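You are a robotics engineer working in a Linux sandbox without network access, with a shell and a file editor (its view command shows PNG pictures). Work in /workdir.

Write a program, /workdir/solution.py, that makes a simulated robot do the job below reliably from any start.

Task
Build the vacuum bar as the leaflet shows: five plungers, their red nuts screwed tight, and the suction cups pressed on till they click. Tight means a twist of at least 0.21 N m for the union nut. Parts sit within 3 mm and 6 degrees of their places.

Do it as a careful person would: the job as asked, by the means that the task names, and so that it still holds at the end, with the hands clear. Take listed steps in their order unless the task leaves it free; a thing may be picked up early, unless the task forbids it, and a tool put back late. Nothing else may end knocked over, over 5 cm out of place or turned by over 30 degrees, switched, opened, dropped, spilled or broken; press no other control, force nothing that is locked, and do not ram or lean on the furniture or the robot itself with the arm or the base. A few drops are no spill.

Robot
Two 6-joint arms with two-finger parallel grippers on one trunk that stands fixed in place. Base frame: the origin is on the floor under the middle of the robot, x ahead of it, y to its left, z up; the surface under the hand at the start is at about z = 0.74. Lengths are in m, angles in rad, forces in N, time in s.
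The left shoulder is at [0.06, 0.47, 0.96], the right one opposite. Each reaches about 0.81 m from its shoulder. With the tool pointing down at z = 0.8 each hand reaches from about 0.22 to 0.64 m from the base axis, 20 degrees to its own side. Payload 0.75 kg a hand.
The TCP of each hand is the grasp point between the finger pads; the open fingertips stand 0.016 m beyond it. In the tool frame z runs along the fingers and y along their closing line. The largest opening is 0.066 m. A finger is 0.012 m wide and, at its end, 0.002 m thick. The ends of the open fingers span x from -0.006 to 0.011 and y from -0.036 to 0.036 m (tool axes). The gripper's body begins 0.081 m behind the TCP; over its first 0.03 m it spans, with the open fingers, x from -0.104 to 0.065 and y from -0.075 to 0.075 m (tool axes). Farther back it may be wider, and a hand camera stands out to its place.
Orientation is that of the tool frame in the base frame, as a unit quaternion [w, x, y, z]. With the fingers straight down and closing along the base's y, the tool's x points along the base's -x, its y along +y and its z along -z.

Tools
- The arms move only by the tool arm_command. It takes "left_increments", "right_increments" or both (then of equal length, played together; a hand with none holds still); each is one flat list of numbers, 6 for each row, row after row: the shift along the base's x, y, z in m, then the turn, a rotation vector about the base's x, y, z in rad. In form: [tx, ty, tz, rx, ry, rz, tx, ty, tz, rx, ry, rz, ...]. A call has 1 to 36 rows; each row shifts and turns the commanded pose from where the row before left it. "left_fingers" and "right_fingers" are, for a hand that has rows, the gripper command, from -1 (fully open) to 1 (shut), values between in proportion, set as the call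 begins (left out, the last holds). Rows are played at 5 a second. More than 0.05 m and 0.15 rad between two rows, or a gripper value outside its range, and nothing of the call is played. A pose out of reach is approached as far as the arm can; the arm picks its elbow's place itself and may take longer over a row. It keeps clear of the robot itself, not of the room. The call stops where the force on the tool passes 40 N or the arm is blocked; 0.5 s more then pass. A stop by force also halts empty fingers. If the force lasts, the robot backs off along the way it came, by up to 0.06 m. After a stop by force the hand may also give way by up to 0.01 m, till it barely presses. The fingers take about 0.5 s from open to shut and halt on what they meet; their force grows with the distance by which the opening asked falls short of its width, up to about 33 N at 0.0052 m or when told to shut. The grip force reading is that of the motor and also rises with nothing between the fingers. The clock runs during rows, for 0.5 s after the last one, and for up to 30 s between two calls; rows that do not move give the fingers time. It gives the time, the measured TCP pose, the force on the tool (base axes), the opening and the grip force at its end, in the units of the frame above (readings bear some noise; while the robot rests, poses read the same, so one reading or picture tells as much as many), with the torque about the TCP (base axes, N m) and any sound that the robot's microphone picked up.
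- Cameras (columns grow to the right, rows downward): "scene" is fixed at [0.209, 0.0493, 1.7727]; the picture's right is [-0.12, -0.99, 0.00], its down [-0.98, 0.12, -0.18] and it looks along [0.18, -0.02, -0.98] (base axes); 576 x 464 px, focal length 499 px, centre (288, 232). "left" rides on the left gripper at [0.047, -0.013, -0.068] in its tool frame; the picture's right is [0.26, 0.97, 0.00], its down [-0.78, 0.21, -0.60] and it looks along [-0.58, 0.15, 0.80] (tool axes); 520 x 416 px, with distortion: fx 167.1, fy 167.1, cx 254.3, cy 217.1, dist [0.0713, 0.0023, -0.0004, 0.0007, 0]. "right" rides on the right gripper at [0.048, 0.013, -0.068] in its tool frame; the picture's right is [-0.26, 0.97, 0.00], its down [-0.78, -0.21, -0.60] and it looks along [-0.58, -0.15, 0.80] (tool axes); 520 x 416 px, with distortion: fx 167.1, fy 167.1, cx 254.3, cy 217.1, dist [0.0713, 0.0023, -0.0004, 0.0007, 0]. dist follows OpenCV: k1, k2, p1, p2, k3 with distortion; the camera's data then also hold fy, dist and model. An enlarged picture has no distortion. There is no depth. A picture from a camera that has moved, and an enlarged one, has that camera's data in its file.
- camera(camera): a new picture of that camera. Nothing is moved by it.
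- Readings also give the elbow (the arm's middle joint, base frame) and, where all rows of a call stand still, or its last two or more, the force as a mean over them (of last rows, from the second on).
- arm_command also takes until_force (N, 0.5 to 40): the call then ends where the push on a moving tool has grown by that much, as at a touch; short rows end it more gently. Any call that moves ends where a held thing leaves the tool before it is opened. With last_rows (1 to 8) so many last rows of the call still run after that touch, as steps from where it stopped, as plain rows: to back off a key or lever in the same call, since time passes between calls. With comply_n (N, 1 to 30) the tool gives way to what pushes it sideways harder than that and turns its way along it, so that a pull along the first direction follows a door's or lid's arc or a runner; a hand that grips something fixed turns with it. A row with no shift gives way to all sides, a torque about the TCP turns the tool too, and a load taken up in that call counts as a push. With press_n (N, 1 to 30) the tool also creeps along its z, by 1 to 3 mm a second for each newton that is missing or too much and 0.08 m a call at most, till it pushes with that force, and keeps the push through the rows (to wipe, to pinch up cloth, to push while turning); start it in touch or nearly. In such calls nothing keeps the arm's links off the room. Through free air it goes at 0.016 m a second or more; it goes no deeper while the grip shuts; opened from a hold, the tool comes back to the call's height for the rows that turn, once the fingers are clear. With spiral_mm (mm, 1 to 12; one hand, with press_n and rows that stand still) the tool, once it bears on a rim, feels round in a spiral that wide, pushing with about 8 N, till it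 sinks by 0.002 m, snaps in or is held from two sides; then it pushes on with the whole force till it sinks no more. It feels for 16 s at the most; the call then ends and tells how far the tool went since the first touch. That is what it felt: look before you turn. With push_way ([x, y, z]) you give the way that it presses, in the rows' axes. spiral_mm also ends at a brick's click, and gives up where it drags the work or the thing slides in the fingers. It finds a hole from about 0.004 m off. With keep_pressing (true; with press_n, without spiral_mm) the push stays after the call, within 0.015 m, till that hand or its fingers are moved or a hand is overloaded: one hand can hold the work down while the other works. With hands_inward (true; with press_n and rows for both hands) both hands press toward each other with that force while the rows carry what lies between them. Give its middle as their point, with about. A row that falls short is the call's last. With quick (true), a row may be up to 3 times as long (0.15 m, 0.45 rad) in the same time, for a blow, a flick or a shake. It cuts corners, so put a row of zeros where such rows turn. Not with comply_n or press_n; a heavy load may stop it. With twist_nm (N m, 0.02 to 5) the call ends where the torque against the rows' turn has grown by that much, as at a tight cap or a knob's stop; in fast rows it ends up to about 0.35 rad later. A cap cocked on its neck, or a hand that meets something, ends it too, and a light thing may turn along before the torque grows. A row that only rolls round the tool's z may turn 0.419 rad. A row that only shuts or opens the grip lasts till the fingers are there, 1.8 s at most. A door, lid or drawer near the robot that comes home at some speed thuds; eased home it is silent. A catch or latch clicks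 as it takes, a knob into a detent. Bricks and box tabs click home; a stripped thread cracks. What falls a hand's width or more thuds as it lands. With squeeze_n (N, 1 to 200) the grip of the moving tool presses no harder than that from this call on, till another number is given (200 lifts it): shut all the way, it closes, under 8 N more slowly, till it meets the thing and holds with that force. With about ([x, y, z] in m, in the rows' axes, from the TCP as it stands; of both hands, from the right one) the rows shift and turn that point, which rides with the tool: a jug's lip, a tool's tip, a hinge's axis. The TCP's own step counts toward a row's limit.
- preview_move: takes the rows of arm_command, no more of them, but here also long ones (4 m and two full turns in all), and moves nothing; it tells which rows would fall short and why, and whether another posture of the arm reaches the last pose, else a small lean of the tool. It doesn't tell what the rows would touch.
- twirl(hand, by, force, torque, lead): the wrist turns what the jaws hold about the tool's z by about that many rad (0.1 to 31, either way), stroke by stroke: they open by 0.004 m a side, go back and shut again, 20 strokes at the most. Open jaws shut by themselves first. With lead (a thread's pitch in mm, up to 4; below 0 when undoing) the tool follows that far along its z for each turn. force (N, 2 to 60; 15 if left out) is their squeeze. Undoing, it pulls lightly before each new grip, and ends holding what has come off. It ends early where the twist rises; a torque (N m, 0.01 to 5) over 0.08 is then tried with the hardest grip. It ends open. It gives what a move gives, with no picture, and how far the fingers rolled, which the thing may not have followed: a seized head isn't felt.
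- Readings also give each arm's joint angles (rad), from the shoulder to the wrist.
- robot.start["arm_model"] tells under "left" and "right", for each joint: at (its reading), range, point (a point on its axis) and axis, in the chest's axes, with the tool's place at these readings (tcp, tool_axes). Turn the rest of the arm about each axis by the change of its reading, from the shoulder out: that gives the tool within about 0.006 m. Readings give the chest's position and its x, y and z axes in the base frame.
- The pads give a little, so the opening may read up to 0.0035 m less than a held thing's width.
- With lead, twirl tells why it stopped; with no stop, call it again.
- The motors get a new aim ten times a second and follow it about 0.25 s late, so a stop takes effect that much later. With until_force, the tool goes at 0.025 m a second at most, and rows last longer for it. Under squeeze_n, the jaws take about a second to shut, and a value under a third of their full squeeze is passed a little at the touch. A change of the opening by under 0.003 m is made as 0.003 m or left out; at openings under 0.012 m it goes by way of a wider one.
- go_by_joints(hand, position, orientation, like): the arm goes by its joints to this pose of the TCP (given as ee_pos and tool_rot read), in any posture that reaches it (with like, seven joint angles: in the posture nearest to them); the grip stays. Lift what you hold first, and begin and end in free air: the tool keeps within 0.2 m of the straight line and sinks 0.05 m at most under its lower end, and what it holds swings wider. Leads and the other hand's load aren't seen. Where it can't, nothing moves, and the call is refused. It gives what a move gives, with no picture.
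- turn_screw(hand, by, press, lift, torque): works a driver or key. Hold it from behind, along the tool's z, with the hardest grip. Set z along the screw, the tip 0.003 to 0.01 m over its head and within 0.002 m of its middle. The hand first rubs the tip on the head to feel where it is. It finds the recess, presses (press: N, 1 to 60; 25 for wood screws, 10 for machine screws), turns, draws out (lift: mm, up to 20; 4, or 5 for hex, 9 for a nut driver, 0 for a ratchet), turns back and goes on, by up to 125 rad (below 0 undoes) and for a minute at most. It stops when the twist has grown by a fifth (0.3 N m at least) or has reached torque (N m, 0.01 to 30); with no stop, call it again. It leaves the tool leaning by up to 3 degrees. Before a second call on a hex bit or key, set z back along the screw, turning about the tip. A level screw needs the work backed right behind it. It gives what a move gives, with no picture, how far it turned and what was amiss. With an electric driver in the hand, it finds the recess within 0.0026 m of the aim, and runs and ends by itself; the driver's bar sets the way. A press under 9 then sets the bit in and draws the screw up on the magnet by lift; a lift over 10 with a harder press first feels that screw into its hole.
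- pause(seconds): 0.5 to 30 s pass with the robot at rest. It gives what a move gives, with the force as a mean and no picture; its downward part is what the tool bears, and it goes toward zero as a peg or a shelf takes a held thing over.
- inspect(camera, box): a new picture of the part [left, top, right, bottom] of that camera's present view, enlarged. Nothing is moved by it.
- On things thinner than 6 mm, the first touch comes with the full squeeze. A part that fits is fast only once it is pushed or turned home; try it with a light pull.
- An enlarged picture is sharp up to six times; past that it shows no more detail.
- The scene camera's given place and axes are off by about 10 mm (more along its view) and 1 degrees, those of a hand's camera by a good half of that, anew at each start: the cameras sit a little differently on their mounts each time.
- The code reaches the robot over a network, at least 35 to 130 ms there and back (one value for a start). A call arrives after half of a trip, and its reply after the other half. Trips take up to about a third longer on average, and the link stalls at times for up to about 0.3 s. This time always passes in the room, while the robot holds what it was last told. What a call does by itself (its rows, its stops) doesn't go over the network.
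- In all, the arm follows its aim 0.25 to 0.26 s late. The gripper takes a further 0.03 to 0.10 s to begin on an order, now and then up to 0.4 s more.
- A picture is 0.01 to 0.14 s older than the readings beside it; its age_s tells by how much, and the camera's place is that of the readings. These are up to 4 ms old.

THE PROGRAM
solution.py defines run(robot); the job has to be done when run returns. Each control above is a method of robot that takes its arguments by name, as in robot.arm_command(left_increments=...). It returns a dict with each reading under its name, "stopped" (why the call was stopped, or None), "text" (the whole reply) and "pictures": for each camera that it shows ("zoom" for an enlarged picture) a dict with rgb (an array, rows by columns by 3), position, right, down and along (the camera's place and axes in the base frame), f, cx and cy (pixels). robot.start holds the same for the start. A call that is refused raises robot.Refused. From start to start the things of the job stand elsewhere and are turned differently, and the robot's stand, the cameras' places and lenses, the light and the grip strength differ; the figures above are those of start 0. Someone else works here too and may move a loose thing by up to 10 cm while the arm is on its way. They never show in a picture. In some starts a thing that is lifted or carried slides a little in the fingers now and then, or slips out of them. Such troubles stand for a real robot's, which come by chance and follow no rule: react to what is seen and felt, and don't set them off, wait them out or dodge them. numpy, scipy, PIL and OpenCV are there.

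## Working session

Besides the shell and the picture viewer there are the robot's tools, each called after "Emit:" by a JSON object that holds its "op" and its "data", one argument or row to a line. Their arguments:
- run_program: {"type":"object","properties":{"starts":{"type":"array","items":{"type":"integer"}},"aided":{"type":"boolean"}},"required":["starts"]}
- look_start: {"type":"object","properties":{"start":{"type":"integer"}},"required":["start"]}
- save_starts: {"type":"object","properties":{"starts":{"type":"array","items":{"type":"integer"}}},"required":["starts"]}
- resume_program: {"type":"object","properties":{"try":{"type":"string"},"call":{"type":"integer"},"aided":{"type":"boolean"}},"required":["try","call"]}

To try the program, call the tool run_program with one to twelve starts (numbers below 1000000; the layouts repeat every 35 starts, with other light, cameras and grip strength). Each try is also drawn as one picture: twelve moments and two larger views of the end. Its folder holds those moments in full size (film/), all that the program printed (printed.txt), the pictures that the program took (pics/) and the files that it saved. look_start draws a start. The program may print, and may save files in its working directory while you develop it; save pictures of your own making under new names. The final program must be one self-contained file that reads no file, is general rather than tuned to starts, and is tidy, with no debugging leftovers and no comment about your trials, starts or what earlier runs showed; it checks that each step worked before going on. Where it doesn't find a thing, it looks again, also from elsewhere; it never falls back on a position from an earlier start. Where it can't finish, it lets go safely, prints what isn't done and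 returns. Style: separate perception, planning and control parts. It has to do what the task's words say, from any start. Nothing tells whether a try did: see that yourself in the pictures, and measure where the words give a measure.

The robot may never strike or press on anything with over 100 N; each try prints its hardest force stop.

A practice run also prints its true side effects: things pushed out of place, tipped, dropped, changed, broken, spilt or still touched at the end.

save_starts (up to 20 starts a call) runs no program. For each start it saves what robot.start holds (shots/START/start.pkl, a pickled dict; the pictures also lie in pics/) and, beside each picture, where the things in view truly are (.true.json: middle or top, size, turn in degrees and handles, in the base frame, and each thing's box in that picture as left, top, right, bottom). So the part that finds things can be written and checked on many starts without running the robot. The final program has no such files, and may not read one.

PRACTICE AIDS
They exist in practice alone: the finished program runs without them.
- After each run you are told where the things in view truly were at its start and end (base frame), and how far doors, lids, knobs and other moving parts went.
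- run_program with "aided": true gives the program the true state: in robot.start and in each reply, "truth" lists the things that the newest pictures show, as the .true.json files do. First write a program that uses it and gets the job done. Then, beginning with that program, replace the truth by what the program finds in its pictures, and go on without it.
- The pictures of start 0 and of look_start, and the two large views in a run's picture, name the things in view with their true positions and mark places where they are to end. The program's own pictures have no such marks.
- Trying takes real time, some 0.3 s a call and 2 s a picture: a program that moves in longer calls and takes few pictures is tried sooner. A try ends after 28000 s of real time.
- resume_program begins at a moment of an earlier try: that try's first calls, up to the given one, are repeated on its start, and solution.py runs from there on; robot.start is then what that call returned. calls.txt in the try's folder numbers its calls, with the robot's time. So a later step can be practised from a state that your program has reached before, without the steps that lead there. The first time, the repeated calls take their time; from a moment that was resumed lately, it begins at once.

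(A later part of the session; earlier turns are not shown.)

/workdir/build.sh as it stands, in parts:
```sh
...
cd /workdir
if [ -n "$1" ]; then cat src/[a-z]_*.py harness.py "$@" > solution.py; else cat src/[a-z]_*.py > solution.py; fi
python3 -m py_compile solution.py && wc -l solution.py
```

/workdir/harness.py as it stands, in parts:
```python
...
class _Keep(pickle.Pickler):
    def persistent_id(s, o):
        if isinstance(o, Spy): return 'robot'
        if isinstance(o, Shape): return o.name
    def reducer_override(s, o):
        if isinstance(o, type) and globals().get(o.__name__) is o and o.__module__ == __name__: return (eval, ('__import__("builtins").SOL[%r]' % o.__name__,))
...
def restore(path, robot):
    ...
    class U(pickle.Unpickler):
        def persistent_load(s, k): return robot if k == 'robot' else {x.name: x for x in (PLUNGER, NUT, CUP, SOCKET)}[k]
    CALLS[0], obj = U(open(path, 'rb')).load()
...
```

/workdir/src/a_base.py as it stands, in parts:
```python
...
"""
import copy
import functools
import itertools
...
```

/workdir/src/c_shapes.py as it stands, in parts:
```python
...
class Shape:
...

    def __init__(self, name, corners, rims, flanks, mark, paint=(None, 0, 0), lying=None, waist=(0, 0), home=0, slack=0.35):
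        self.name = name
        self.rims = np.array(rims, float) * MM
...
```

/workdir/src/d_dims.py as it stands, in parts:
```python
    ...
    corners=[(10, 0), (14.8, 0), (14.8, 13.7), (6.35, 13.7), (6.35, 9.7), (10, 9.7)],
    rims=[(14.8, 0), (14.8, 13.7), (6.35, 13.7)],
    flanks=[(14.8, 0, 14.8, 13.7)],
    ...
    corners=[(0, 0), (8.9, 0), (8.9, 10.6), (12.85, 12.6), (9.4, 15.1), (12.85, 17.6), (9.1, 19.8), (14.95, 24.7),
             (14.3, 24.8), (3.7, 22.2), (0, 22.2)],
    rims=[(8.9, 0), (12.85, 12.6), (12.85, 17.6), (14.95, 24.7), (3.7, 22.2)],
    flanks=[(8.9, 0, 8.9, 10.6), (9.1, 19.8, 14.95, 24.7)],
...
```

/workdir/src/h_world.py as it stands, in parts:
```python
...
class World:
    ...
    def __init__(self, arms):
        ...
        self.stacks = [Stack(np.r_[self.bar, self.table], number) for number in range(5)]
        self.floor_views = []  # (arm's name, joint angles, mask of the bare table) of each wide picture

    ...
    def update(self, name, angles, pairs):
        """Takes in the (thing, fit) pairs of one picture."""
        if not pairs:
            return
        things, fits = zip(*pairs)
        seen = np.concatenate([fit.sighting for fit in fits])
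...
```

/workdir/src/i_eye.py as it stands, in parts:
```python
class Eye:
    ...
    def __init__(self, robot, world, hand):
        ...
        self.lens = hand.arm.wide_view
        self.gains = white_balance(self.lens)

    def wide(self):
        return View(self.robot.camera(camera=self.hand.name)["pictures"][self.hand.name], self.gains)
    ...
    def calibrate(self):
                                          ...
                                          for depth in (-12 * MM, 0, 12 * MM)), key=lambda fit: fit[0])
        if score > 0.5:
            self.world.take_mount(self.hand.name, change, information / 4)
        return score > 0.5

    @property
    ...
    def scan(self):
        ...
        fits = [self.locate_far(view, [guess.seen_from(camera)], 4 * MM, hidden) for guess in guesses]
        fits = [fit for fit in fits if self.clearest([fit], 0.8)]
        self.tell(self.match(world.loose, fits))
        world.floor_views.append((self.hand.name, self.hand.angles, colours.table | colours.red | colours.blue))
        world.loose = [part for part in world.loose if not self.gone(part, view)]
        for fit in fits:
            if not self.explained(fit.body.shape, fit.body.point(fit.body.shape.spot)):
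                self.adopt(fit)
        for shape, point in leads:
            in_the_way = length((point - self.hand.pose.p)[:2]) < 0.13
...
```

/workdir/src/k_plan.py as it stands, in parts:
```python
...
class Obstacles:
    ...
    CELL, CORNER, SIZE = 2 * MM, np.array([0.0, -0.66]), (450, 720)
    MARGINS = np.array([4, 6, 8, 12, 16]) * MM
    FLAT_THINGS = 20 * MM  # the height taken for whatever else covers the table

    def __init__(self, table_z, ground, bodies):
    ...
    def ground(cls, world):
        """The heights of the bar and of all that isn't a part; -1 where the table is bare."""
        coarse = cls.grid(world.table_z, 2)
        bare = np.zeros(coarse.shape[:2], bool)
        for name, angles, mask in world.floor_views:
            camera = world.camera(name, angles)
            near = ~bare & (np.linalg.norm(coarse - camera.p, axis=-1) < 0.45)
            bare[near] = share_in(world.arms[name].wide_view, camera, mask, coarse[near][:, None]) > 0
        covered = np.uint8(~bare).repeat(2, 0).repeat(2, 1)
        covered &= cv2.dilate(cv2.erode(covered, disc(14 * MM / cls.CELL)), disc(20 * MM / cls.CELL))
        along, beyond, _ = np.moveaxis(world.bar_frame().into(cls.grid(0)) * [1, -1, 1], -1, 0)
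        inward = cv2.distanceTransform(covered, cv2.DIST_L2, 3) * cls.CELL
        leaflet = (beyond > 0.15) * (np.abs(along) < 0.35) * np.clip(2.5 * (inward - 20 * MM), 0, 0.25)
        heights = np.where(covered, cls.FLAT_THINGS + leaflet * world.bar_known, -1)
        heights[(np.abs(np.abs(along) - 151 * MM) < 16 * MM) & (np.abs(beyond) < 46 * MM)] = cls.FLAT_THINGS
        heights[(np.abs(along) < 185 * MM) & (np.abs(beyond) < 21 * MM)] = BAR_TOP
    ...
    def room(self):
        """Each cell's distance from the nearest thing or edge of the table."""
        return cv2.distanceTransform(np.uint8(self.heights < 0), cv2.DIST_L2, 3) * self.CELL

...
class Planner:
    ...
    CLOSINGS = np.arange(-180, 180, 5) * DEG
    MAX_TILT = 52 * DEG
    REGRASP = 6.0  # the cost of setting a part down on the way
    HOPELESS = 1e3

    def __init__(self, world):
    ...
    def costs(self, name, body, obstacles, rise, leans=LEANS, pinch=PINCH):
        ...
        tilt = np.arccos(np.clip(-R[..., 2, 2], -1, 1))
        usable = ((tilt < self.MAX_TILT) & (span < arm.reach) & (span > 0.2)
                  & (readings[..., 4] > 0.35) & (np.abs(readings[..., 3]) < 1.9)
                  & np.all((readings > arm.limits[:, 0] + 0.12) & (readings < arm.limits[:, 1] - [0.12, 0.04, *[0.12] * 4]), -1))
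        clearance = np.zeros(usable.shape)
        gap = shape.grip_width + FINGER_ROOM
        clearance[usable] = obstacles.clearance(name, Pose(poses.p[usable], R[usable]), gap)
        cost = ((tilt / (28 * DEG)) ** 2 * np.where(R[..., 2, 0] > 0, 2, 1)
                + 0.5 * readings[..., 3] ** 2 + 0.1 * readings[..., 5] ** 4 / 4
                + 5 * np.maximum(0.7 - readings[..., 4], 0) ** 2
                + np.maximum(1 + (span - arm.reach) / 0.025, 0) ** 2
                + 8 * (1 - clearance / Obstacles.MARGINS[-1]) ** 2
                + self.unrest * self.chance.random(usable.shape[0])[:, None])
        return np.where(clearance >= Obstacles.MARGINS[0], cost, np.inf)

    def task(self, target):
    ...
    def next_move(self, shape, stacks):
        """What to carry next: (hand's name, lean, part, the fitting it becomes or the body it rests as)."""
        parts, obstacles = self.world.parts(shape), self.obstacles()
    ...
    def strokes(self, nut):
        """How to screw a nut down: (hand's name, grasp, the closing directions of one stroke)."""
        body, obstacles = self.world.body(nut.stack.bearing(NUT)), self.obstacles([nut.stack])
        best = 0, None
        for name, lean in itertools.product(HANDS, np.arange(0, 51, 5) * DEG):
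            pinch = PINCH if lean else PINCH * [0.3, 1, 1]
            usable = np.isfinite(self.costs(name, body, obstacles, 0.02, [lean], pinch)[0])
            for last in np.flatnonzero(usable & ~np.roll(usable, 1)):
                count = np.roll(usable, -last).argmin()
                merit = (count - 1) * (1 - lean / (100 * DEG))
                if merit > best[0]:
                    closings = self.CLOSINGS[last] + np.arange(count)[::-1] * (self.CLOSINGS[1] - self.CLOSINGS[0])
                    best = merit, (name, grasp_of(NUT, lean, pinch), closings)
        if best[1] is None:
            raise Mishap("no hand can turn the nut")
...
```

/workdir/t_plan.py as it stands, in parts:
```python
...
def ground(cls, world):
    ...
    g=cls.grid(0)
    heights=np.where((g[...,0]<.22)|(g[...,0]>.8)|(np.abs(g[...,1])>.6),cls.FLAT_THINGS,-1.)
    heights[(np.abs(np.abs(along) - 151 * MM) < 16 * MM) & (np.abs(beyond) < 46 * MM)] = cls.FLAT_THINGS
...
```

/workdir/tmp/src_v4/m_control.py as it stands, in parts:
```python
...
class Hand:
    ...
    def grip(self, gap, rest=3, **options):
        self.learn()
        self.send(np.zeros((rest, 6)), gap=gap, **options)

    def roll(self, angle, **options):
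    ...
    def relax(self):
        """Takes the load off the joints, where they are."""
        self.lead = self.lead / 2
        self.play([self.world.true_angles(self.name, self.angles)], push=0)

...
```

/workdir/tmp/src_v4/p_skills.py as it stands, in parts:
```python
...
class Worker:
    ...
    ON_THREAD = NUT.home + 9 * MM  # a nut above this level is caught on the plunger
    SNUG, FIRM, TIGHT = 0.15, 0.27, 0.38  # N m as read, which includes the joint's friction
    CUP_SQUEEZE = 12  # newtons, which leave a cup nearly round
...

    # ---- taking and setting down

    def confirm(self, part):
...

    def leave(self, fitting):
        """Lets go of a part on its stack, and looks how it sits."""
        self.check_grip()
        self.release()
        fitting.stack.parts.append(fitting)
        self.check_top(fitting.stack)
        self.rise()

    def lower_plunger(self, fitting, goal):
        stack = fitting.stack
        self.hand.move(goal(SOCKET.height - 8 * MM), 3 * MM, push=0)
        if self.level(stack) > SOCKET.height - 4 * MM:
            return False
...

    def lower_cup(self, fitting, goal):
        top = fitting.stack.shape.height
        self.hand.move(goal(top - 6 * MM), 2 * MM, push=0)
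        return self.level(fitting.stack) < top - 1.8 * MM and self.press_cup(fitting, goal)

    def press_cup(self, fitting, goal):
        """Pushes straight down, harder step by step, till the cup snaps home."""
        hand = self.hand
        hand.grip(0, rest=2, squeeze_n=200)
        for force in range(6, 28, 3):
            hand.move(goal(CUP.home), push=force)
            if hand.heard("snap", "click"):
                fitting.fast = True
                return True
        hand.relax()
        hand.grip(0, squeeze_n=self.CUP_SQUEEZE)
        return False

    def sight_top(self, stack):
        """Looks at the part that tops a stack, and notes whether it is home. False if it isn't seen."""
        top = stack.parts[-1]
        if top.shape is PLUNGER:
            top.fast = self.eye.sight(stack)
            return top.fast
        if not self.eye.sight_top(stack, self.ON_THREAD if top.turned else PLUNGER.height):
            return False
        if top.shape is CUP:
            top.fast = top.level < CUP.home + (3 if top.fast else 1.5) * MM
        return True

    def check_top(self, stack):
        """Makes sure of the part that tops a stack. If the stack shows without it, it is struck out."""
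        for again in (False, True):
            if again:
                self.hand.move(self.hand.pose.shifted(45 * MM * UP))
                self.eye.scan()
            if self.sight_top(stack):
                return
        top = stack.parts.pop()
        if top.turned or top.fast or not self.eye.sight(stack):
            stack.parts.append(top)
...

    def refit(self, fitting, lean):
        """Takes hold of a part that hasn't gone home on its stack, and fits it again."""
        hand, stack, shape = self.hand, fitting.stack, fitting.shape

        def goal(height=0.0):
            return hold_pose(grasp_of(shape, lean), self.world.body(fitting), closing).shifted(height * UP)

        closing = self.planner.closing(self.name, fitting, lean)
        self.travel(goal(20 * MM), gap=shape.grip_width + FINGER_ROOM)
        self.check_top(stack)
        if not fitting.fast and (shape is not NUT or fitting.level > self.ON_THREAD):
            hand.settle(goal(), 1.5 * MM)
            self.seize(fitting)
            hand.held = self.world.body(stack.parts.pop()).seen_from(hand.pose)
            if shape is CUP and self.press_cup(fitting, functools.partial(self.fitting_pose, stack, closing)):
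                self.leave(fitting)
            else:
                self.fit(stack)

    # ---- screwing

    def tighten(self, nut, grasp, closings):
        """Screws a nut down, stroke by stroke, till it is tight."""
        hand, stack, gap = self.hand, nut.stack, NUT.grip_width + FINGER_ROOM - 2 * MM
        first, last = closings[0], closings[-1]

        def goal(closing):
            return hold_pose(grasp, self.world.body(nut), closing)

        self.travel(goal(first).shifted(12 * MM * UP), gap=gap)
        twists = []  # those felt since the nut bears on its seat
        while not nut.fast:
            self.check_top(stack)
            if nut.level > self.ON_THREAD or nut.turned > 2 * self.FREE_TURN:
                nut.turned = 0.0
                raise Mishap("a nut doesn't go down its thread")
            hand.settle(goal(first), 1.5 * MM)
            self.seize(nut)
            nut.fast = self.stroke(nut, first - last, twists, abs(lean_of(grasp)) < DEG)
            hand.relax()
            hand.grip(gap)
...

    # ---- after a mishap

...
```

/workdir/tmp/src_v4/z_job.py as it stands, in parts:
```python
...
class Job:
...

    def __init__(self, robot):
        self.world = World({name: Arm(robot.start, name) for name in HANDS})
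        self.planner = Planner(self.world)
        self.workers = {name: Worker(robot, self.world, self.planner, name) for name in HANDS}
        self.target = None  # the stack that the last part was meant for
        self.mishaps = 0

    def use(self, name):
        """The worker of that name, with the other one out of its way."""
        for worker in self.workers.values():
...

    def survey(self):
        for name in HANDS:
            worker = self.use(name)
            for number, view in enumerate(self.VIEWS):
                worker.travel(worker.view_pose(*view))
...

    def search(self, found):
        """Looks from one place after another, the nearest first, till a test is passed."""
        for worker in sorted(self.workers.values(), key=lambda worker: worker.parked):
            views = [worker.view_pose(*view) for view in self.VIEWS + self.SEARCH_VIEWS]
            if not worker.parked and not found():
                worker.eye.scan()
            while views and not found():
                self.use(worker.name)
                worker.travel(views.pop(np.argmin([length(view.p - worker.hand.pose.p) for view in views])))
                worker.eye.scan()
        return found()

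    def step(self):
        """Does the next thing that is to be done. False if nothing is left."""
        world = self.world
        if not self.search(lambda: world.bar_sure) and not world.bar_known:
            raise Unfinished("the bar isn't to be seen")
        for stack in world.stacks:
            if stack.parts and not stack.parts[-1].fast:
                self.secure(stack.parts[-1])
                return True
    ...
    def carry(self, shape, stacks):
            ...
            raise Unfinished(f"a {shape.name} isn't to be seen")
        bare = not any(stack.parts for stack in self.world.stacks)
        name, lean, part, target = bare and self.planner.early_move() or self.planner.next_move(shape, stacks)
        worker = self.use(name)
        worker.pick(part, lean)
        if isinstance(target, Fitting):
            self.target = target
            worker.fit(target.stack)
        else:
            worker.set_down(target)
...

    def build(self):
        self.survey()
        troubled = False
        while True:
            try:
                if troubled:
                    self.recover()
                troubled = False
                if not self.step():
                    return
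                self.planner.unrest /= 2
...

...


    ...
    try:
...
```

```bash
cd /workdir && cat > tmp/e3.py <<'E'
from ed import sub
sub('d', '''(14.3, 24.8), (3.7, 22.2), (0, 22.2)],
    rims=[(8.9, 0), (12.85, 12.6), (12.85, 17.6), (14.95, 24.7), (3.7, 22.2)],''', '''(14.3, 24.8), (3.7, 21.2), (0, 21.2)],
    rims=[(8.9, 0), (12.85, 12.6), (12.85, 17.6), (14.95, 24.7), (3.7, 21.2)],''')
sub('d', '''    rims=[(14.8, 0), (14.8, 13.7), (6.35, 13.7)],''', '''    rims=[(10, 0), (14.8, 0), (14.8, 13.7), (6.35, 13.7), (6.35, 9.7)],''')
sub('c', '''    def __init__(self, name, corners, rims, flanks, mark, paint=(None, 0, 0), lying=None, waist=(0, 0), home=0, slack=0.35):''',
'''    def __init__(self, name, corners, rims, flanks, mark, paint=(None, 0, 0), lying=None, waist=(0, 0), home=0,
                 slack=0.35):''')
sub('i', '''        fits = [fit for fit in fits if self.clearest([fit], 0.8)]
        self.tell(self.match(world.loose, fits))
        world.floor_views.append((self.hand.name, self.hand.angles, colours.table | colours.red | colours.blue))
        world.loose = [part for part in world.loose if not self.gone(part, view)]
        for fit in fits:
            if not self.explained(fit.body.shape, fit.body.point(fit.body.shape.spot)):
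                self.adopt(fit)
''', '''        upright = [part for part in world.loose if world.body(part).upright]
        self.tell(self.match(upright, [fit for fit in fits if self.clearest([fit], 0.8)]))
        bare = colours.table | colours.red | colours.blue
        world.floor_views.append((self.hand.name, self.hand.angles, self.hand.gap, bare))
        world.loose = [part for part in world.loose if not self.gone(part, view)]
''')
sub('h', '''(arm's name, joint angles, mask of the bare table)''', '''(arm's name, joint angles, opening, mask of the bare table)''')
sub('i', '''        self.gains = white_balance(self.lens)
''', '''        self.gains = white_balance(self.lens)
        self.calibrated = False
''')
sub('i', '''        if score > 0.5:
            self.world.take_mount(self.hand.name, change, information / 4)
        return score > 0.5
''', '''        if score > 0.5:
            self.world.take_mount(self.hand.name, change, information / 4)
            self.calibrated = True
''')
# ---- planner
sub('k', '''    MARGINS = np.array([4, 6, 8, 12, 16]) * MM
    FLAT_THINGS = 20 * MM  # the height taken for whatever else covers the table
''', '''    MARGINS = np.array([2, 4, 6, 8, 12, 16]) * MM
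    BARE, UNSEEN = -1, -0.5  # in place of a height
    FLAT_THINGS = 20 * MM  # the height taken for whatever else covers the table
''')
sub('k', '''        """The heights of the bar and of all that isn't a part; -1 where the table is bare."""
        coarse = cls.grid(world.table_z, 2)
        bare = np.zeros(coarse.shape[:2], bool)
        for name, angles, mask in world.floor_views:
            camera = world.camera(name, angles)
            near = ~bare & (np.linalg.norm(coarse - camera.p, axis=-1) < 0.45)
            bare[near] = share_in(world.arms[name].wide_view, camera, mask, coarse[near][:, None]) > 0
        covered = np.uint8(~bare).repeat(2, 0).repeat(2, 1)
        covered &= cv2.dilate(cv2.erode(covered, disc(14 * MM / cls.CELL)), disc(20 * MM / cls.CELL))
''', '''        """The heights of the bar and of all else that isn't a part."""
        coarse = cls.grid(world.table_z, 2)
        bare, seen = np.zeros((2, *coarse.shape[:2]), bool)
        for name, angles, gap, mask in world.floor_views:
            camera, lens = world.camera(name, angles), world.arms[name].wide_view
            near = ~bare & (np.linalg.norm(coarse - camera.p, axis=-1) < 0.45)
            bare[near] = share_in(lens, camera, mask, coarse[near][:, None]) > 0
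            near &= ~seen
            points = camera.into(coarse[near])
            seen[near] = (lens.contains(lens.project(points)) & ~finger_shadow(world.mount(name), gap)(points)
                          & ~bar_shadow(camera.inverse() @ world.bar_frame())(points))
        covered, seen = (np.uint8(mask).repeat(2, 0).repeat(2, 1) for mask in (seen & ~bare, seen | bare))
        covered &= cv2.dilate(cv2.erode(covered, disc(14 * MM / cls.CELL)), disc(20 * MM / cls.CELL))
''')
sub('k', '''        heights = np.where(covered, cls.FLAT_THINGS + leaflet * world.bar_known, -1)
''', '''        heights = np.where(covered, cls.FLAT_THINGS + leaflet * world.bar_known, np.where(seen, cls.BARE, cls.UNSEEN))
''')
sub('k', '''np.uint8(self.heights < 0)''', '''np.uint8(self.heights == self.BARE)''')
sub('k', '''    MAX_TILT = 52 * DEG
    REGRASP = 6.0  # the cost of setting a part down on the way
''', '''    REGRASP = 6.0  # the cost of setting a part down on the way
    STRAINED = 40.0  # the cost of a hold that is only just possible
''')
sub('k', '''        usable = ((tilt < self.MAX_TILT) & (span < arm.reach) & (span > 0.2)
                  & (readings[..., 4] > 0.35) & (np.abs(readings[..., 3]) < 1.9)
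                  & np.all((readings > arm.limits[:, 0] + 0.12) & (readings < arm.limits[:, 1] - [0.12, 0.04, *[0.12] * 4]), -1))
        clearance = np.zeros(usable.shape)
        gap = shape.grip_width + FINGER_ROOM
        clearance[usable] = obstacles.clearance(name, Pose(poses.p[usable], R[usable]), gap)
        cost = ((tilt / (28 * DEG)) ** 2 * np.where(R[..., 2, 0] > 0, 2, 1)
                + 0.5 * readings[..., 3] ** 2 + 0.1 * readings[..., 5] ** 4 / 4
                + 5 * np.maximum(0.7 - readings[..., 4], 0) ** 2
                + np.maximum(1 + (span - arm.reach) / 0.025, 0) ** 2
                + 8 * (1 - clearance / Obstacles.MARGINS[-1]) ** 2
                + self.unrest * self.chance.random(usable.shape[0])[:, None])
        return np.where(clearance >= Obstacles.MARGINS[0], cost, np.inf)
''', '''        spare = np.minimum(readings - arm.limits[:, 0], arm.limits[:, 1] - readings + [0, 0.08, 0, 0, 0, 0]).min(-1)
        roll, bend = np.abs(readings[..., 3]), readings[..., 4]
        excess = np.max([(tilt - 52 * DEG) / (14 * DEG), (span - arm.reach) / (5 * MM), (0.2 - span) / 0.02,
                         (0.35 - bend) / 0.12, (roll - 1.9) / 0.4, (0.12 - spare) / 0.03], 0)  # 1 at the very limit
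        usable, clearance = excess < 1, np.zeros(tilt.shape)
        gap = shape.grip_width + FINGER_ROOM
        clearance[usable] = obstacles.clearance(name, Pose(poses.p[usable], R[usable]), gap)
        pressing = shape is CUP and body.foot[2] > self.world.table_z + BAR_TOP
        cost = (((tilt / (28 * DEG)) ** 2 * np.where(R[..., 2, 0] > 0, 2, 1) + 0.5 * roll ** 2) * (1 + pressing)
                + 0.025 * readings[..., 5] ** 4 + 5 * np.maximum(0.7 - bend, 0) ** 2
                + np.maximum(1 + (span - arm.reach) / 0.025, 0) ** 2
                + 8 * (1 - clearance / Obstacles.MARGINS[-1]) ** 2
                + self.STRAINED * ((excess > 0) * (1 + excess) + (clearance < 3 * MM))
                + self.unrest * self.chance.random(len(leans))[:, None])
        return np.where(clearance > 0, cost, np.inf)
''')
sub('k', '''        for name, lean in itertools.product(HANDS, np.arange(0, 51, 5) * DEG):
            pinch = PINCH if lean else PINCH * [0.3, 1, 1]
            usable = np.isfinite(self.costs(name, body, obstacles, 0.02, [lean], pinch)[0])
            for last in np.flatnonzero(usable & ~np.roll(usable, 1)):
                count = np.roll(usable, -last).argmin()
                merit = (count - 1) * (1 - lean / (100 * DEG))
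                if merit > best[0]:
                    closings = self.CLOSINGS[last] + np.arange(count)[::-1] * (self.CLOSINGS[1] - self.CLOSINGS[0])
                    best = merit, (name, grasp_of(NUT, lean, pinch), closings)
''', '''        for name, lean in itertools.product(HANDS, np.arange(0, 61, 5) * DEG):
            pinch = PINCH if lean else PINCH * [0.3, 1, 1]
            costs = self.costs(name, body, obstacles, 0.02, [lean], pinch)[0]
            for usable, worth in ((costs < self.STRAINED, 1), (np.isfinite(costs), 0.2)):
                for last in np.flatnonzero(usable & ~np.roll(usable, 1)):
                    arc = (np.roll(usable, -last).argmin() - 1) * (self.CLOSINGS[1] - self.CLOSINGS[0])
                    merit = worth * (arc - 30 * DEG) * (1 - lean / (100 * DEG))
                    if merit > best[0]:
                        best = merit, (name, grasp_of(NUT, lean, pinch), self.CLOSINGS[last] + np.array([arc, 0]))
''')
sub('k', '''(hand's name, grasp, the closing directions of one stroke)''', '''(hand's name, grasp, the first and last closing direction of a stroke)''')
sub('m', '''        self.lead = self.lead / 2
''', '''        self.learn()
        self.lead = np.zeros(6)
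''')
E
./py tmp/e3.py; sed -i 's/|(np.abs(g\[...,1\])>.6),cls.FLAT_THINGS,-1.)/|(np.abs(g[...,1])>.6),cls.FLAT_THINGS,cls.BARE*1.)/' t_plan.py; cat dev.py | head -20; (./py t_plan.py 0 1 2 3 4 > tmp/a.txt & ./py t_plan.py 5 6 7 8 9 > tmp/b.txt; wait); cat tmp/a.txt tmp/b.txt
```

```text
import glob,pickle,json,time
for f in sorted(glob.glob('/workdir/src/[a-y]_*.py')): exec(compile(open(f).read(),f,'exec'))
np.set_printoptions(precision=2,suppress=True,linewidth=200)
from mont import mont
def draw(view,bodies,hidden=None,crop=True,size=460,gain=0.75):
    px=[Outline(view,b,hidden).pixels for b in bodies]; A=np.vstack(px) if px else np.zeros((0,2))
    if crop and len(A): c=(A.min(0)+A.max(0))/2; r=(A.max(0)-A.min(0)).max()*0.6+6
    else: c=view.size/2; r=view.size.max()/2
    s=size/2/r; M=np.array([[s,0,size/2-s*c[0]],[0,s,size/2-s*c[1]]])
    im=cv2.warpAffine((255*(view.rgb[...,::-1]/255.)**gain).astype(np.uint8),M,(size,size),flags=cv2.INTER_CUBIC)
    for p in A*s+M[:,2]: cv2.circle(im,tuple(np.round(p*16).astype(int)),14,(255,0,255),-1,cv2.LINE_AA,4)
    return im
0 [ 0.44  0.01 93.  ] l15>2 r5>0 l0>3 l0>4 l25>1 | r15>2[l20:160] r5>1[r0:335] l10>4[l0:330] l0>3[l0:330] r-5>0[r0:330] | r15>2 r5>1 r0>0 r30>3 l25>4 | cpu 32.1 max 3.4
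1 [ 0.44 -0.07 90.  ] l15>3 l0>4 l25>2 r15>0 r15>1 | r10>3[r15:140] r0>1[r0:330] r0>0[r0:330] r0>2[r0:330] l10>4[l0:330] | r15>3 r0>0 r0>1 r0>2 l25>4 | cpu 29.9 max 3.5
2 [ 0.52 -0.08 96.  ] l25>3 l10>4 r25>2 r10>1 r5>0 | r20>3[r20:70] r10>2[r20:150] l10>4[l20:145] r5>1[r0:330] r0>0[r0:330] | r20>3 l20>4 r10>2 r-5>1 r-5>0 | cpu 28.2 max 3.2
3 [  0.55   0.15 104.  ] l-95>TLp l-50>0 l95>TLp l-50>1 l10>2 l0>4 l0>3 | l35>0[r45:55] l20>1[l20:85] l10>2[l0:330] l0>3[l0:335] l0>4[l0:335] | r40>0 l30>1 l20>2 r0>Tc l0>4 l10>3 | cpu 40.6 max 4.1
4 [ 0.49 -0.02 90.  ] l10>3 l25>2 r5>1 l0>4 r0>0 | l10>3[l20:150] r0>0[r0:330] l0>4[l0:330] r20>1[r0:330] l40>2[r20:115] | r15>2 r30>3 r5>1 r0>Tc l0>4 r0>0 | cpu 33.6 max 4.5
5 [ 0.5   0.08 89.  ] l25>1 l0>4 l0>3 l20>2 r30>0 | r10>0[r15:145] l5>4[l0:330] l0>3[l0:330] l25>2[l0:330] r40>1[l20:90] | r25>1 r10>0 r5>Tc l10>2 l0>3 r0>Tc l0>4 | cpu 34.6 max 3.2
6 [ 0.43  0.08 92.  ] l0>3 l5>4 l0>2 l20>1 l25>0 | l10>1[l10:160] l0>3[l0:330] l0>2[l0:330] r10>0[r0:335] l-5>4[l0:330] | r15>1 r0>0 r25>2 r0>Tc l0>3 r0>Tc l0>4 | cpu 32.8 max 3.3
7 [ 0.42  0.12 95.  ] l15>0 l5>1 l0>4 l0>3 l0>2 | r5>0[r0:330] l5>1[l0:330] l0>4[l0:330] l0>2[l0:330] l0>3[l0:330] | r5>0 r20>1 r0>Tc l0>4 r35>2 l15>3 | cpu 31.3 max 3.2
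8 [ 0.48  0.02 91.  ] l15>2 l30>1 l5>3 r15>0 l0>4 | r20>2[l25:125] r10>1[r15:150] l5>3[l0:335] r0>0[r0:330] l0>4[l0:330] | r15>1 r0>0 l5>4 l20>3 r30>2 | cpu 29.8 max 3.3
9 [  0.53   0.1  103.  ] r25>0 l25>1 l10>2 l0>3 l0>4 | r25>0[r40:100] l25>1[l30:55] l10>2[l15:150] l0>3[l0:330] l-5>4[l0:335] | r25>0 r35>1 l20>2 l0>3 r0>Tc l0>4 | cpu 31.4 max 3.2
```

```bash
cd /workdir && cat > tmp/e4.py <<'E'
from ed import sub
import re
s=open('/workdir/src/p_skills.py').read()
def between(a,b,new):
    global s
    i=s.index(a); j=s.index(b,i); s=s[:i]+new+s[j:]
between('    SNUG, FIRM, TIGHT','    def __init__','''    SNUG, TIGHT = 0.15, 0.38  # N m as read, which includes the joint's friction
    CUP_SQUEEZE = 12  # newtons, which leave a cup nearly round
    ON_TIP = CUP.home + 4.7 * MM  # the level at which a cup rests on a plunger before it is pressed

''')
between('    def leave(self','    def lower_plunger','''    def leave(self, fitting):
        """Lets go of a part on its stack, and looks how it sits."""
        self.check_grip()
        fitting.stack.parts.append(fitting)
        self.hand.held = None
        if fitting.shape is CUP:
            self.straighten(fitting)
        self.release()
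        self.check_top(fitting.stack)
        self.rise()

''')
between('    def lower_cup(self','    def sight_top','''    def lower_cup(self, fitting, goal):
        """Sets the cup on the plunger's tip, stands it upright there, and presses it home."""
        hand = self.hand
        hand.move(goal(self.ON_TIP - 2 * MM), 2 * MM, push=0)
        hand.grip(0, rest=2, squeeze_n=200)
        if self.stand_cup(fitting.stack) and self.press_cup(fitting.stack):
            return True
        hand.relax()
        hand.grip(0, squeeze_n=self.CUP_SQUEEZE)
        return False

    def cup_on_tip(self, stack, highest):
        """Looks whether the held cup's foot is round the plunger's tip, and no higher than a level."""
        self.check_grip()
        self.eye.sight_both(stack)
        aside = self.hand.pose.out(self.hand.held.foot) - self.world.body(stack).foot
        return length(aside[:2]) < 2.5 * MM and aside[2] < highest

    def turn_upright(self, cup, push):
        """Turns the hand about the foot of a cup that is between its fingers, so as to stand the cup upright."""
        hand = self.hand
        hand.play([hand.arm.angles(hand.pose.turned(rotvec(rot_between(cup.axis, UP)), cup.foot))], push=push)

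    def stand_cup(self, stack):
        """Gets the held cup to stand upright on the plunger's tip. False if it is beside the tip or on its end."""
        for _ in range(4):
            if not self.cup_on_tip(stack, stack.shape.height - MM):
                return False
            cup = self.hand.held.placed_by(self.hand.pose)
            if angle_between(cup.axis, UP) < 2.5 * DEG:
                break
            self.turn_upright(cup, push=1)
        return True

    def press_cup(self, stack):
        """Pushes straight down, harder step by step, till the cup snaps home."""
        hand = self.hand
        home = hand.pose.shifted((CUP.home - self.level(stack)) * UP)
        for force in range(6, 28, 3):
            with contextlib.suppress(Mishap):
                hand.move(home, push=force)
            if hand.heard("snap", "click"):
                hand.move(home, push=0)
                return True
            if hand.reply["stopped"] or hand.miss(home) > 4 * MM or self.level(stack) < CUP.home - 4 * MM:
                break
        hand.relax()
        return self.cup_on_tip(stack, CUP.home + 2 * MM)

    def straighten(self, cup):
        """Stands a gripped cup upright: once it is on, it keeps any lean that the fingers give it."""
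        cup.straightenings += 1
        for _ in range(3):
            if not self.eye.sight_top(cup.stack, self.ON_TIP) or cup.tilt < 2 * DEG:
                break
            self.turn_upright(self.world.body(cup), push=0)

''')
between('        if top.shape is CUP:\n            top.fast','        return True','''        if top.shape is CUP:
            upright = top.tilt < (4 if top.straightenings < 3 else 5.5) * DEG
            top.fast = top.level < CUP.home + 2.6 * MM and upright
''')
between('    def refit(self','    # ---- after a mishap','''    def refit(self, fitting, lean):
        """Takes hold of a part that doesn't sit right on its stack, and fits it again."""
        hand, stack, shape = self.hand, fitting.stack, fitting.shape

        def goal(height=0.0):
            return hold_pose(grasp_of(shape, lean), self.world.body(fitting), closing).shifted(height * UP)

        closing = self.planner.closing(self.name, fitting, lean)
        self.travel(goal(12 * MM), gap=shape.grip_width + FINGER_ROOM)
        self.check_top(stack)
        if fitting.fast or shape is NUT and fitting.level < self.ON_THREAD:
            return
        hand.settle(goal(), 1.5 * MM)
        self.seize(fitting)
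        hand.held = self.world.body(stack.parts.pop()).seen_from(hand.pose)
        if shape is CUP and fitting.level < CUP.home + 2.6 * MM:
            hand.grip(0, rest=2, squeeze_n=200)
            self.leave(fitting)
        elif shape is CUP and self.lower_cup(fitting, functools.partial(self.fitting_pose, stack, closing)):
            self.leave(fitting)
        else:
            self.fit(stack)

    # ---- screwing

    def tighten(self, nut, grasp, closings):
        """Screws a nut down, stroke by stroke, till it is tight."""
        hand, stack, gap = self.hand, nut.stack, NUT.grip_width + FINGER_ROOM - 2 * MM
        (first, last), upright = closings, abs(lean_of(grasp)) < DEG

        def goal(closing):
            return hold_pose(grasp, self.world.body(nut), closing)

        self.travel(goal(first).shifted(12 * MM * UP), gap=gap)
        while not nut.fast:
            self.check_top(stack)
            if nut.level > self.ON_THREAD or nut.turned > 2 * self.FREE_TURN:
                nut.turned = 0.0
                raise Mishap("a nut doesn't go down its thread")
            hand.settle(goal(first), 1.5 * MM)
            self.seize(nut)
            nut.fast = self.stroke(nut, first - last, upright)
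            hand.relax()
            hand.grip(gap)
            self.world.unsettle(stack, 2 * MM)
            self.check_top(stack)
            if not nut.fast:
                closing = (first + last) / 2 + wrap(azimuth_of(hand.pose.R[:, 1]) - (first + last) / 2)
                hand.settle(goal(closing), 2.5 * MM)
                self.turn(nut, closing - first, upright)
        nut.level = NUT.home
        self.rise()

    def turn(self, nut, angle, upright, gripping=False):
        """Turns the hand clockwise about a nut. False if the twist stopped it."""
        if upright:
            return self.hand.roll(angle, **({"twist_nm": 0.4} if gripping and angle > 0.5 else {}))
        return self.hand.swivel(self.world.body(nut).foot, angle, push=0 if gripping else None)

    def stroke(self, nut, arc, upright):
        """Turns the gripped nut by up to an arc: briskly while it is free, then step by step. True once it is tight.

        It is tight when the twist is high, or when the fingers at their hardest grip are forced apart by its corners.
        A leaning hand feels the twist less well, and so has to feel more of it.
        """
        hand = self.hand
        hand.relax()
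        twist, narrowest = 0.0, hand.gap
        while arc > 0.03:
            small = (0.07 if twist > self.SNUG else 0.3) if upright else 0.15
            step = min(max(self.FREE_TURN - nut.turned, small), arc)
            if not self.turn(nut, step, upright, gripping=True):
                nut.turned = max(nut.turned, self.FREE_TURN)
                return False
            arc, nut.turned = arc - step, nut.turned + step
            felt, twist, narrowest = (twist + hand.twist) / 2, hand.twist, min(narrowest, hand.gap)
            slipping = hand.gap > narrowest + 0.45 * MM
            if nut.turned > self.FREE_TURN and (slipping or felt > self.TIGHT + 0.15 * (not upright)):
                return True
        return False

''')
open('/workdir/src/p_skills.py','w').write(s)
sub('a','import copy\n','import contextlib\nimport copy\n')
E
./py tmp/e4.py; grep -n "stroke(" -A14 runs/017_start3/out.txt | sed -n 1,40p | cut -c1-170
```

```text
329:[290]  r.stroke(Fit(nut,0,15.7),1.134,(),False)
330-[291]   . r t426 n10 p [581.7 10.1 809.0] e [-0.1 -1.4 0.4] az 100 F [-0.8 -1.8 0.7] T -0.12 gap 28.7    
331-[291]  stroke -> False 
332-[292]  . r t427 n1 p [581.8 9.9 808.0] e [-0.1 -0.3 -1.1] az 100 F [4.3 7.4 0.9] T 0.14 gap 28.6    
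333-[293]  . r t428 n3 p [581.6 10.5 808.3]  az 100 F [-0.1 -1.6 0.2] T -0.08 gap 43.6    
334-[294]  r.sight_top(Stack(0,2),0.021) -> True Fit(nut,0,15.7) tilt 0.0 0.84/1.00 0.64/0.53 0.84/1.00 bar [525.6 138.1 113.7]
335-[295]  . r t431 n10 p [581.7 6.8 805.3] e [-1.3 -2.5 -2.2] az 165 F [-14.0 -8.6 2.8] T 0.00 gap 43.6    
336-[296]  r.sight_top(Stack(0,2),0.021) -> True Fit(nut,0,15.7) tilt 0.0 0.80/1.00 0.61/0.53 0.80/1.00 bar [525.5 138.1 113.7]
337-[297]  . r t433 n1 p [581.7 10.4 808.0] e [0.1 0.4 -2.3] az 165 F [17.9 11.5 -4.1] T 0.06 gap 43.6    
338-[298]  . r t434 n1 p [581.2 10.0 808.6] e [-0.6 0.4 -1.6] az 165 F [12.2 8.5 -5.6] T 0.11 gap 43.6    
339-[299]  . r t435 n3 p [579.9 10.0 808.4]  az 165 F [-0.5 1.1 -1.9] T 0.04 gap 27.8    squeeze_n=200
340:[299]  r.stroke(Fit(nut,0,15.7),1.134,(),False)
341-[300]   . r t438 n10 p [581.4 10.3 808.4] e [-0.9 -1.2 0.1] az 100 F [-11.0 -13.9 4.5] T -0.20 gap 27.8    
342-[300]  stroke -> False 
343-[301]  . r t439 n1 p [582.1 9.7 807.8] e [-0.1 -1.0 -0.6] az 100 F [4.9 7.9 2.6] T 0.01 gap 27.8    
344-[302]  . r t440 n3 p [581.2 11.1 808.0]  az 100 F [4.3 4.9 -0.8] T -0.07 gap 43.9    
345-[303]  r.sight_top(Stack(0,2),0.021) -> True Fit(nut,0,15.4) tilt 0.0 0.84/1.00 0.63/0.53 0.84/1.00 bar [524.8 138.7 113.7]
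346-[304]  . r t443 n10 p [581.9 9.5 809.2] e [0.2 -2.1 0.7] az 165 F [-13.3 -8.1 2.3] T 0.11 gap 43.9    
347-[305]  r.sight_top(Stack(0,2),0.021) -> True Fit(nut,0,15.4) tilt 0.0 0.85/1.00 0.60/0.53 0.85/1.00 bar [525.4 138.4 113.7]
348-[306]  . r t446 n3 p [582.0 10.4 810.1]  az 165 F [1.0 0.8 2.5] T 0.07 gap 28.4    squeeze_n=200
349:[306]  r.stroke(Fit(nut,0,15.4),1.134,(),False)
350-[307]   . r t448 n10 p [582.8 9.9 809.9] e [0.3 -0.8 -0.2] az 100 F [-5.7 -9.5 1.3] T -0.13 gap 28.0    
351-[307]  stroke -> False 
352-[308]  . r t449 n1 p [582.5 10.9 810.2] e [0.6 0.9 0.3] az 100 F [2.4 2.9 0.3] T 0.01 gap 28.0    
353-[309]  . r t451 n3 p [582.7 11.3 809.7]  az 100 F [4.8 6.5 -0.9] T 0.06 gap 43.0    
354-[310]  r.sight_top(Stack(0,2),0.021) -> True Fit(nut,0,15.2) tilt 0.0 0.82/1.00 0.62/0.53 0.82/1.00 bar [525.7 138.1 113.8]
355-[311]  . r t454 n10 p [581.6 10.5 809.1] e [0.2 -0.7 -0.2] az 165 F [-13.0 -9.2 2.6] T 0.07 gap 43.0    
356-[312]  r.sight_top(Stack(0,2),0.021) -> True Fit(nut,0,15.1) tilt 0.0 0.83/1.00 0.61/0.53 0.83/1.00 bar [525.4 138.1 113.7]
357-[313]  . r t456 n3 p [581.4 11.2 809.1]  az 165 F [-1.4 -1.5 3.2] T 0.10 gap 28.8    squeeze_n=200
358:[313]  r.stroke(Fit(nut,0,15.1),1.134,(),False)
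359-[314]   . r t459 n10 p [584.1 9.8 809.6] e [0.1 -1.7 0.5] az 100 F [-8.0 -11.8 2.0] T -0.12 gap 28.2    
360-[314]  stroke -> False 
361-[315]  . r t459 n1 p [583.4 10.7 809.0] e [0.2 1.2 -0.6] az 100 F [-5.0 -5.2 1.3] T -0.07 gap 28.1    
362-[316]  . r t461 n3 p [583.9 11.9 809.7]  az 100 F [4.7 5.7 0.0] T -0.02 gap 43.1    
363-[317]  r.sight_top(Stack(0,2),0.021) -> True Fit(nut,0,14.7) tilt 0.0 0.78/1.00 0.64/0.53 0.78/1.00 bar [525.2 138.0 113.7]
364-[318]  . r t462 n1 p [579.6 14.0 813.3] e [2.1 4.1 4.0] az 101 F [-6.9 -9.6 0.1] T 0.02 gap 43.1    
365-[319]  . r t463 n1 p [582.2 10.2 811.2] e [0.9 -0.3 2.0] az 100 F [1.5 1.3 2.1] T -0.04 gap 43.1    
366-[320]  . r t466 n10 p [582.7 8.3 807.1] e [-0.3 -2.7 -4.1] az 165 F [-13.9 -8.9 3.2] T 0.11 gap 43.1    
367-[321]  r.sight_top(Stack(0,2),0.021) -> True Fit(nut,0,14.9) tilt 0.0 0.82/1.00 0.61/0.53 0.82/1.00 bar [524.9 138.2 113.6]
368-[322]  . r t467 n1 p [581.2 10.5 808.7] e [0.6 0.4 -0.7] az 165 F [-2.7 -1.3 -3.3] T -0.07 gap 43.1    
```

```bash
cd /workdir && cat > tmp/e5.py <<'E'
from ed import sub
s=open('/workdir/src/z_job.py').read()
def between(a,b,new):
    global s
    i=s.index(a); j=s.index(b,i) if b else len(s); s=s[:i]+new+s[j:]
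between('    def __init__','    def use(','''    def __init__(self, robot):
        self.world = World({name: Arm(robot.start, name) for name in HANDS})
        self.planner = Planner(self.world)
        self.workers = {name: Worker(robot, self.world, self.planner, name) for name in HANDS}
        self.setbacks = Mishap, robot.Refused
        self.survey = list(itertools.product(HANDS, self.VIEWS))  # the views that are still to be taken
        self.target = None  # the fitting that the part in hand is to become

''')
between('    def survey(','    def step(','''    def search(self, found):
        """Looks from one place after another, the nearest first, till a test is passed."""
        for worker in sorted(self.workers.values(), key=lambda worker: worker.parked):
            views = [worker.view_pose(*view) for view in self.VIEWS + self.SEARCH_VIEWS]
            if not worker.parked and not found():
                worker.eye.scan()
            while views and not found():
                nearest = np.argmin([length(view.p - worker.hand.pose.p) for view in views])
                self.use(worker.name).look_from(views.pop(nearest))
        return found()

    def look_at(self, point):
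        """Looks down on a point of the table with the nearer hand."""
        worker = self.use(HANDS[int(point[1] < 0)])
        outward = (point - worker.hand.arm.shoulder) * [1, worker.side, 0]
        tilt = np.interp(length(outward), [0.4, 0.7], [0, 35])
        worker.look_from(worker.view_pose(point[0], worker.side * point[1], azimuth_of(outward) / DEG, tilt, 0.22))

''')
between('        world = self.world\n        if not self.search(lambda: world.bar_sure)','        if not self.search(lambda: world.bar_sure)','''        world = self.world
        if self.survey:
            name, view = self.survey.pop(0)
            self.use(name).look_from(self.workers[name].view_pose(*view))
            return True
''')
between('        bare = not any(','        worker = self.use(name)\n        worker.pick','''        bare = not any(stack.parts for stack in self.world.stacks)
        move = bare and self.planner.early_move() or self.planner.next_move(shape, stacks)
        if not move:
            for body in [self.world.body(part) for part in self.world.parts(shape)]:
                self.look_at(body.foot)
            raise Mishap(f"no {shape.name} can be brought to a free socket")
        name, lean, part, target = move
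''')
between('    def build(',None,'''    def build(self):
        """Works till all is done, getting over mishaps on the way."""
        mishaps, troubled = 0, False
        while True:
            try:
                if troubled:
                    self.recover()
                troubled = False
                if not self.step():
                    return
                self.planner.unrest /= 2
            except self.setbacks as mishap:
                mishaps, troubled = mishaps + 1, True
                if mishaps > self.MISHAPS_ALLOWED:
                    raise Unfinished(mishap) from mishap
                print("Going on after:", mishap)
                self.planner.unrest += 1

    def finish(self):
        """Sets down whatever is still held, and draws both hands back."""
        for _ in range(3):
            with contextlib.suppress(*self.setbacks):
                self.recover()
                for worker in self.workers.values():
                    worker.park()
                return

    def shortfall(self):
        """What hasn't been done, in words."""
        fittings = [fitting for stack in self.world.stacks for fitting in stack.parts if fitting.fast]
        lacking = [len(self.world.stacks) - sum(fitting.shape is shape for fitting in fittings) for shape in ORDER]
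        return "{} plungers aren't in, {} nuts aren't tight, {} cups aren't on".format(*lacking)


def run(robot):
    job = Job(robot)
    try:
        job.build()
        print("Done: five plungers are in, their nuts tight and their cups on.")
    except Unfinished as reason:
        print(f"Not done ({reason}): {job.shortfall()}.")
    job.finish()
''')
open('/workdir/src/z_job.py','w').write(s)
sub('k','''        if not pairs:
            raise Mishap(f"no {shape.name} can be brought to a free socket")
''','''        if not pairs:
            return None
''')
sub('k','''the fitting it becomes or the body it rests as)."""''','''the fitting it becomes or the body it rests as), or None."""''')
sub('p','''    # ---- taking and setting down
''','''    def look_from(self, pose):
        self.travel(pose)
        if not self.eye.calibrated:
            self.eye.calibrate()
        self.eye.scan()

    # ---- taking and setting down
''')
E
./py tmp/e5.py; cat x_survey.py; cat lint.py | head -30
```

```text
# survey only: compare with the truth
def _survey_only(robot):
    job = Job(robot); T0 = {}
    for t in robot.start.get('truth') or []: T0[(t['name'], tuple(np.round(t['centre'], 2)))] = t
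    job.survey(); w = job.world
    job.search(lambda: w.bar_sure and not any(w.missing(s) for s in ORDER))
    checkpoint(job, 'survey')
    L = [r for _, _, r in _logs()]
    for r in L:
        for t in r.get('truth') or []: T0[(t['name'], tuple(np.round(t['centre'], 2)))] = t
    E = []
    for p in w.loose:
        b = w.body(p); c = b.point(b.shape.height / 2)
        d = [c - t['centre'] for t in T0.values() if t['name'].endswith(p.shape.name)]
        E.append(min(d, key=length)[:2] * 1000)
    E = np.array(E); m = np.median(E, 0)
    bar = [t for t in T0.values() if t['name'].endswith('bar')][0]
    _print([len(w.parts(s)) for s in ORDER], 'common', m, 'worst', np.sort(np.hypot(*(E - m).T))[-3:], 'bar', (w.state[w.bar][:2] - bar['centre'][:2]) * 1000 - m, 'calls', CALLS[0], *[w.offsets(n) / DEG for n in HANDS])
def _logs():
    f = open('log.pkl', 'rb')
    while True:
        try: yield pickle.load(f)
        except EOFError: return
run = guarded(_survey_only)
import ast, builtins, sys, glob, re
src=''.join(open(f).read() for f in sorted(glob.glob('/workdir/src/[a-z]_*.py')))
import symtable
t=symtable.symtable(src,'s','exec'); top={s.get_name() for s in t.get_symbols() if s.is_assigned() or s.is_imported() or s.is_namespace()}
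def walk(t):
    for s in t.get_symbols():
        if s.is_global() and s.is_referenced() and s.get_name() not in top and not hasattr(builtins,s.get_name()): print('undefined',s.get_name(),'in',t.get_name())
        if t.get_type()=='function' and s.is_local() and not s.is_referenced() and not s.is_parameter() and s.get_name()[0]!='_' and not any(s.get_name() in c.get_identifiers() for c in t.get_children()): print('unused local',s.get_name(),t.get_name())
    for c in t.get_children(): walk(c)
walk(t)
tree=ast.parse(src)
defs=set(); 
for n in ast.walk(tree):
    if isinstance(n,(ast.FunctionDef,ast.ClassDef)): defs.add(n.name)
    if isinstance(n,ast.Attribute) and isinstance(n.ctx,ast.Store): defs.add(n.attr)
    if isinstance(n,ast.ClassDef):
        for b in n.body:
            if isinstance(b,ast.Assign):
                for x in ast.walk(b):
                    if isinstance(x,ast.Name) and isinstance(x.ctx,ast.Store): defs.add(x.id)
for d in sorted(defs|top):
    if len(re.findall(r'\b%s\b'%d,src))<2 and not d.startswith('__'): print('never used',d)
import numpy as np, cv2, itertools, functools, copy
from scipy.spatial.transform import Rotation
known=set().union(*[dir(x) for x in (np,np.ndarray,cv2,list,dict,str,itertools,functools,copy,Rotation,np.linalg,np.random,np.random.default_rng(0),set)])
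for n in ast.walk(tree):
    if isinstance(n,ast.Attribute) and n.attr not in defs and n.attr not in known: print('attr?',n.attr,n.lineno)
for i,l in enumerate(src.split('\n'),1):
    if len(l)>120: print('long',i,len(l),l[:60])
```

```bash
cd /workdir && cat > tmp/e6.py <<'E'
from ed import sub
sub('p','''            upright = top.tilt < (4 if top.straightenings < 3 else 5.5) * DEG
            top.fast = top.level < CUP.home + 2.6 * MM and upright
''','''            top.fast = top.level < self.CUP_ON and top.tilt < (4, 4, 4, 5, 5, 90)[min(top.straightenings, 5)] * DEG
''')
sub('p','''        if shape is CUP and fitting.level < CUP.home + 2.6 * MM:''','''        if shape is CUP and fitting.level < self.CUP_ON:''')
sub('p','''        return self.cup_on_tip(stack, CUP.home + 2 * MM)''','''        return self.cup_on_tip(stack, self.CUP_ON)''')
sub('p','''before it is pressed
''','''before it is pressed
    CUP_ON = CUP.home + 2.5 * MM  # a cup below this level has snapped on
''')
sub('z','''    def shortfall(self):
        """What hasn't been done, in words."""
        fittings = [fitting for stack in self.world.stacks for fitting in stack.parts if fitting.fast]
        lacking = [len(self.world.stacks) - sum(fitting.shape is shape for fitting in fittings) for shape in ORDER]
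        return "{} plungers aren't in, {} nuts aren't tight, {} cups aren't on".format(*lacking)
''','''    def outcome(self):
        """What is done and what isn't, in words."""
        good = [part.shape for stack in self.world.stacks for part in stack.parts if part.fast and part.tilt < 6 * DEG]
        lacking = [len(self.world.stacks) - good.count(shape) for shape in ORDER]
        if any(lacking):
            return "Not done: {} plungers aren't in, {} nuts aren't tight, {} cups aren't on straight.".format(*lacking)
        return "Done: all plungers are in, their nuts tight and their cups on."
''')
sub('z','''        print("Done: five plungers are in, their nuts tight and their cups on.")
    except Unfinished as reason:
        print(f"Not done ({reason}): {job.shortfall()}.")
    job.finish()
''','''    except Unfinished as reason:
        print("Giving up:", reason)
    job.finish()
    print(job.outcome())
''')
sub('w.py',"        Job.survey = lambda self: None\n","")
sub('w.py',"'release', 'leave', 'park')","'release', 'park', 'look_from', 'cup_on_tip', 'turn_upright')")
sub('w.py',"s.world.slots[s.hand.name][12:15]","s.world.slots[s.hand.name][18:21]")
sub('w.py',"""def step(self):
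    checkpoint(""","""def step(self):
    if not self.survey: checkpoint(""")
sub('w.py',"""    return 'pinch %s axis %s' % ((h.point(h.shape.grip_height) - PINCH) * 1000, np.array([lean_of(h), h.axis[1]]) / DEG) + ' ' + SCORE[0] if h else ''""",
"""    return 'pinch %s axis %s sq %.2f tilt %s' % ((h.point(h.shape.grip_height) - PINCH) * 1000, np.array([lean_of(h), h.axis[1]]) / DEG, length(h.squash), (s.hand.pose.R @ h.axis)[:2] / DEG) + ' ' + SCORE[0] if h else ''""")
sub('w.py',"trace(Job, 'recover', False)","""trace(Job, 'recover', False)
trace(Worker, 'cup_on_tip', False, lambda s, r, st, *a: 'aside %s' % ((s.hand.pose.out(s.hand.held.foot) - s.world.body(st).foot) * 1000))""")
sub('harness.py',"        if isinstance(o, Shape): return o.name","        if isinstance(o, Shape): return o.name\n        if isinstance(o, type) and o.__name__ == 'Refused': return 'Refused'")
sub('harness.py',"return robot if k == 'robot' else {","return robot if k == 'robot' else robot.Refused if k == 'Refused' else {")
E
./py tmp/e6.py; sed -i 's/^    job.survey(); w = job.world/    w = job.world\n    while job.survey: job.step()/' x_survey.py; ./py lint.py | grep -v "unused local"; ./build.sh w.py; grep -n "CPU\|process_time" w.py harness.py; cat rec2.py
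```

```text
never used run
attr? start 1612
attr? Refused 2161
attr? arm_command 1679
attr? suppress 2000
attr? start 2158
attr? suppress 2269
attr? inspect 1054
2444 solution.py
from rep import *
from snap import snap
for run in sys.argv[2:]:
    G = source(sys.argv[1]); F = Fake(run); OUT = []; Eye = G['Eye']; G['print'] = lambda *a: None
    def wrap(kind):
        f = getattr(Eye, kind)
        def g(self, *a, **k):
            d = snap(self, kind, a, F.i); n = F.i
            r = f(self, *a, **k); d['result'] = r; d['pic'] = n + 1 if F.i > n else n; OUT.append(d); return r
        setattr(Eye, kind, g)
    for kind in ('sight', 'sight_held', 'sight_top', 'scan'): wrap(kind)
    try: G['run'](F)
    except Stop: pass
    pickle.dump(OUT, open(f'tmp/snap_{run}.pkl', 'wb')); print(run, F.i, len(F.L), len(OUT), flush=True)
```

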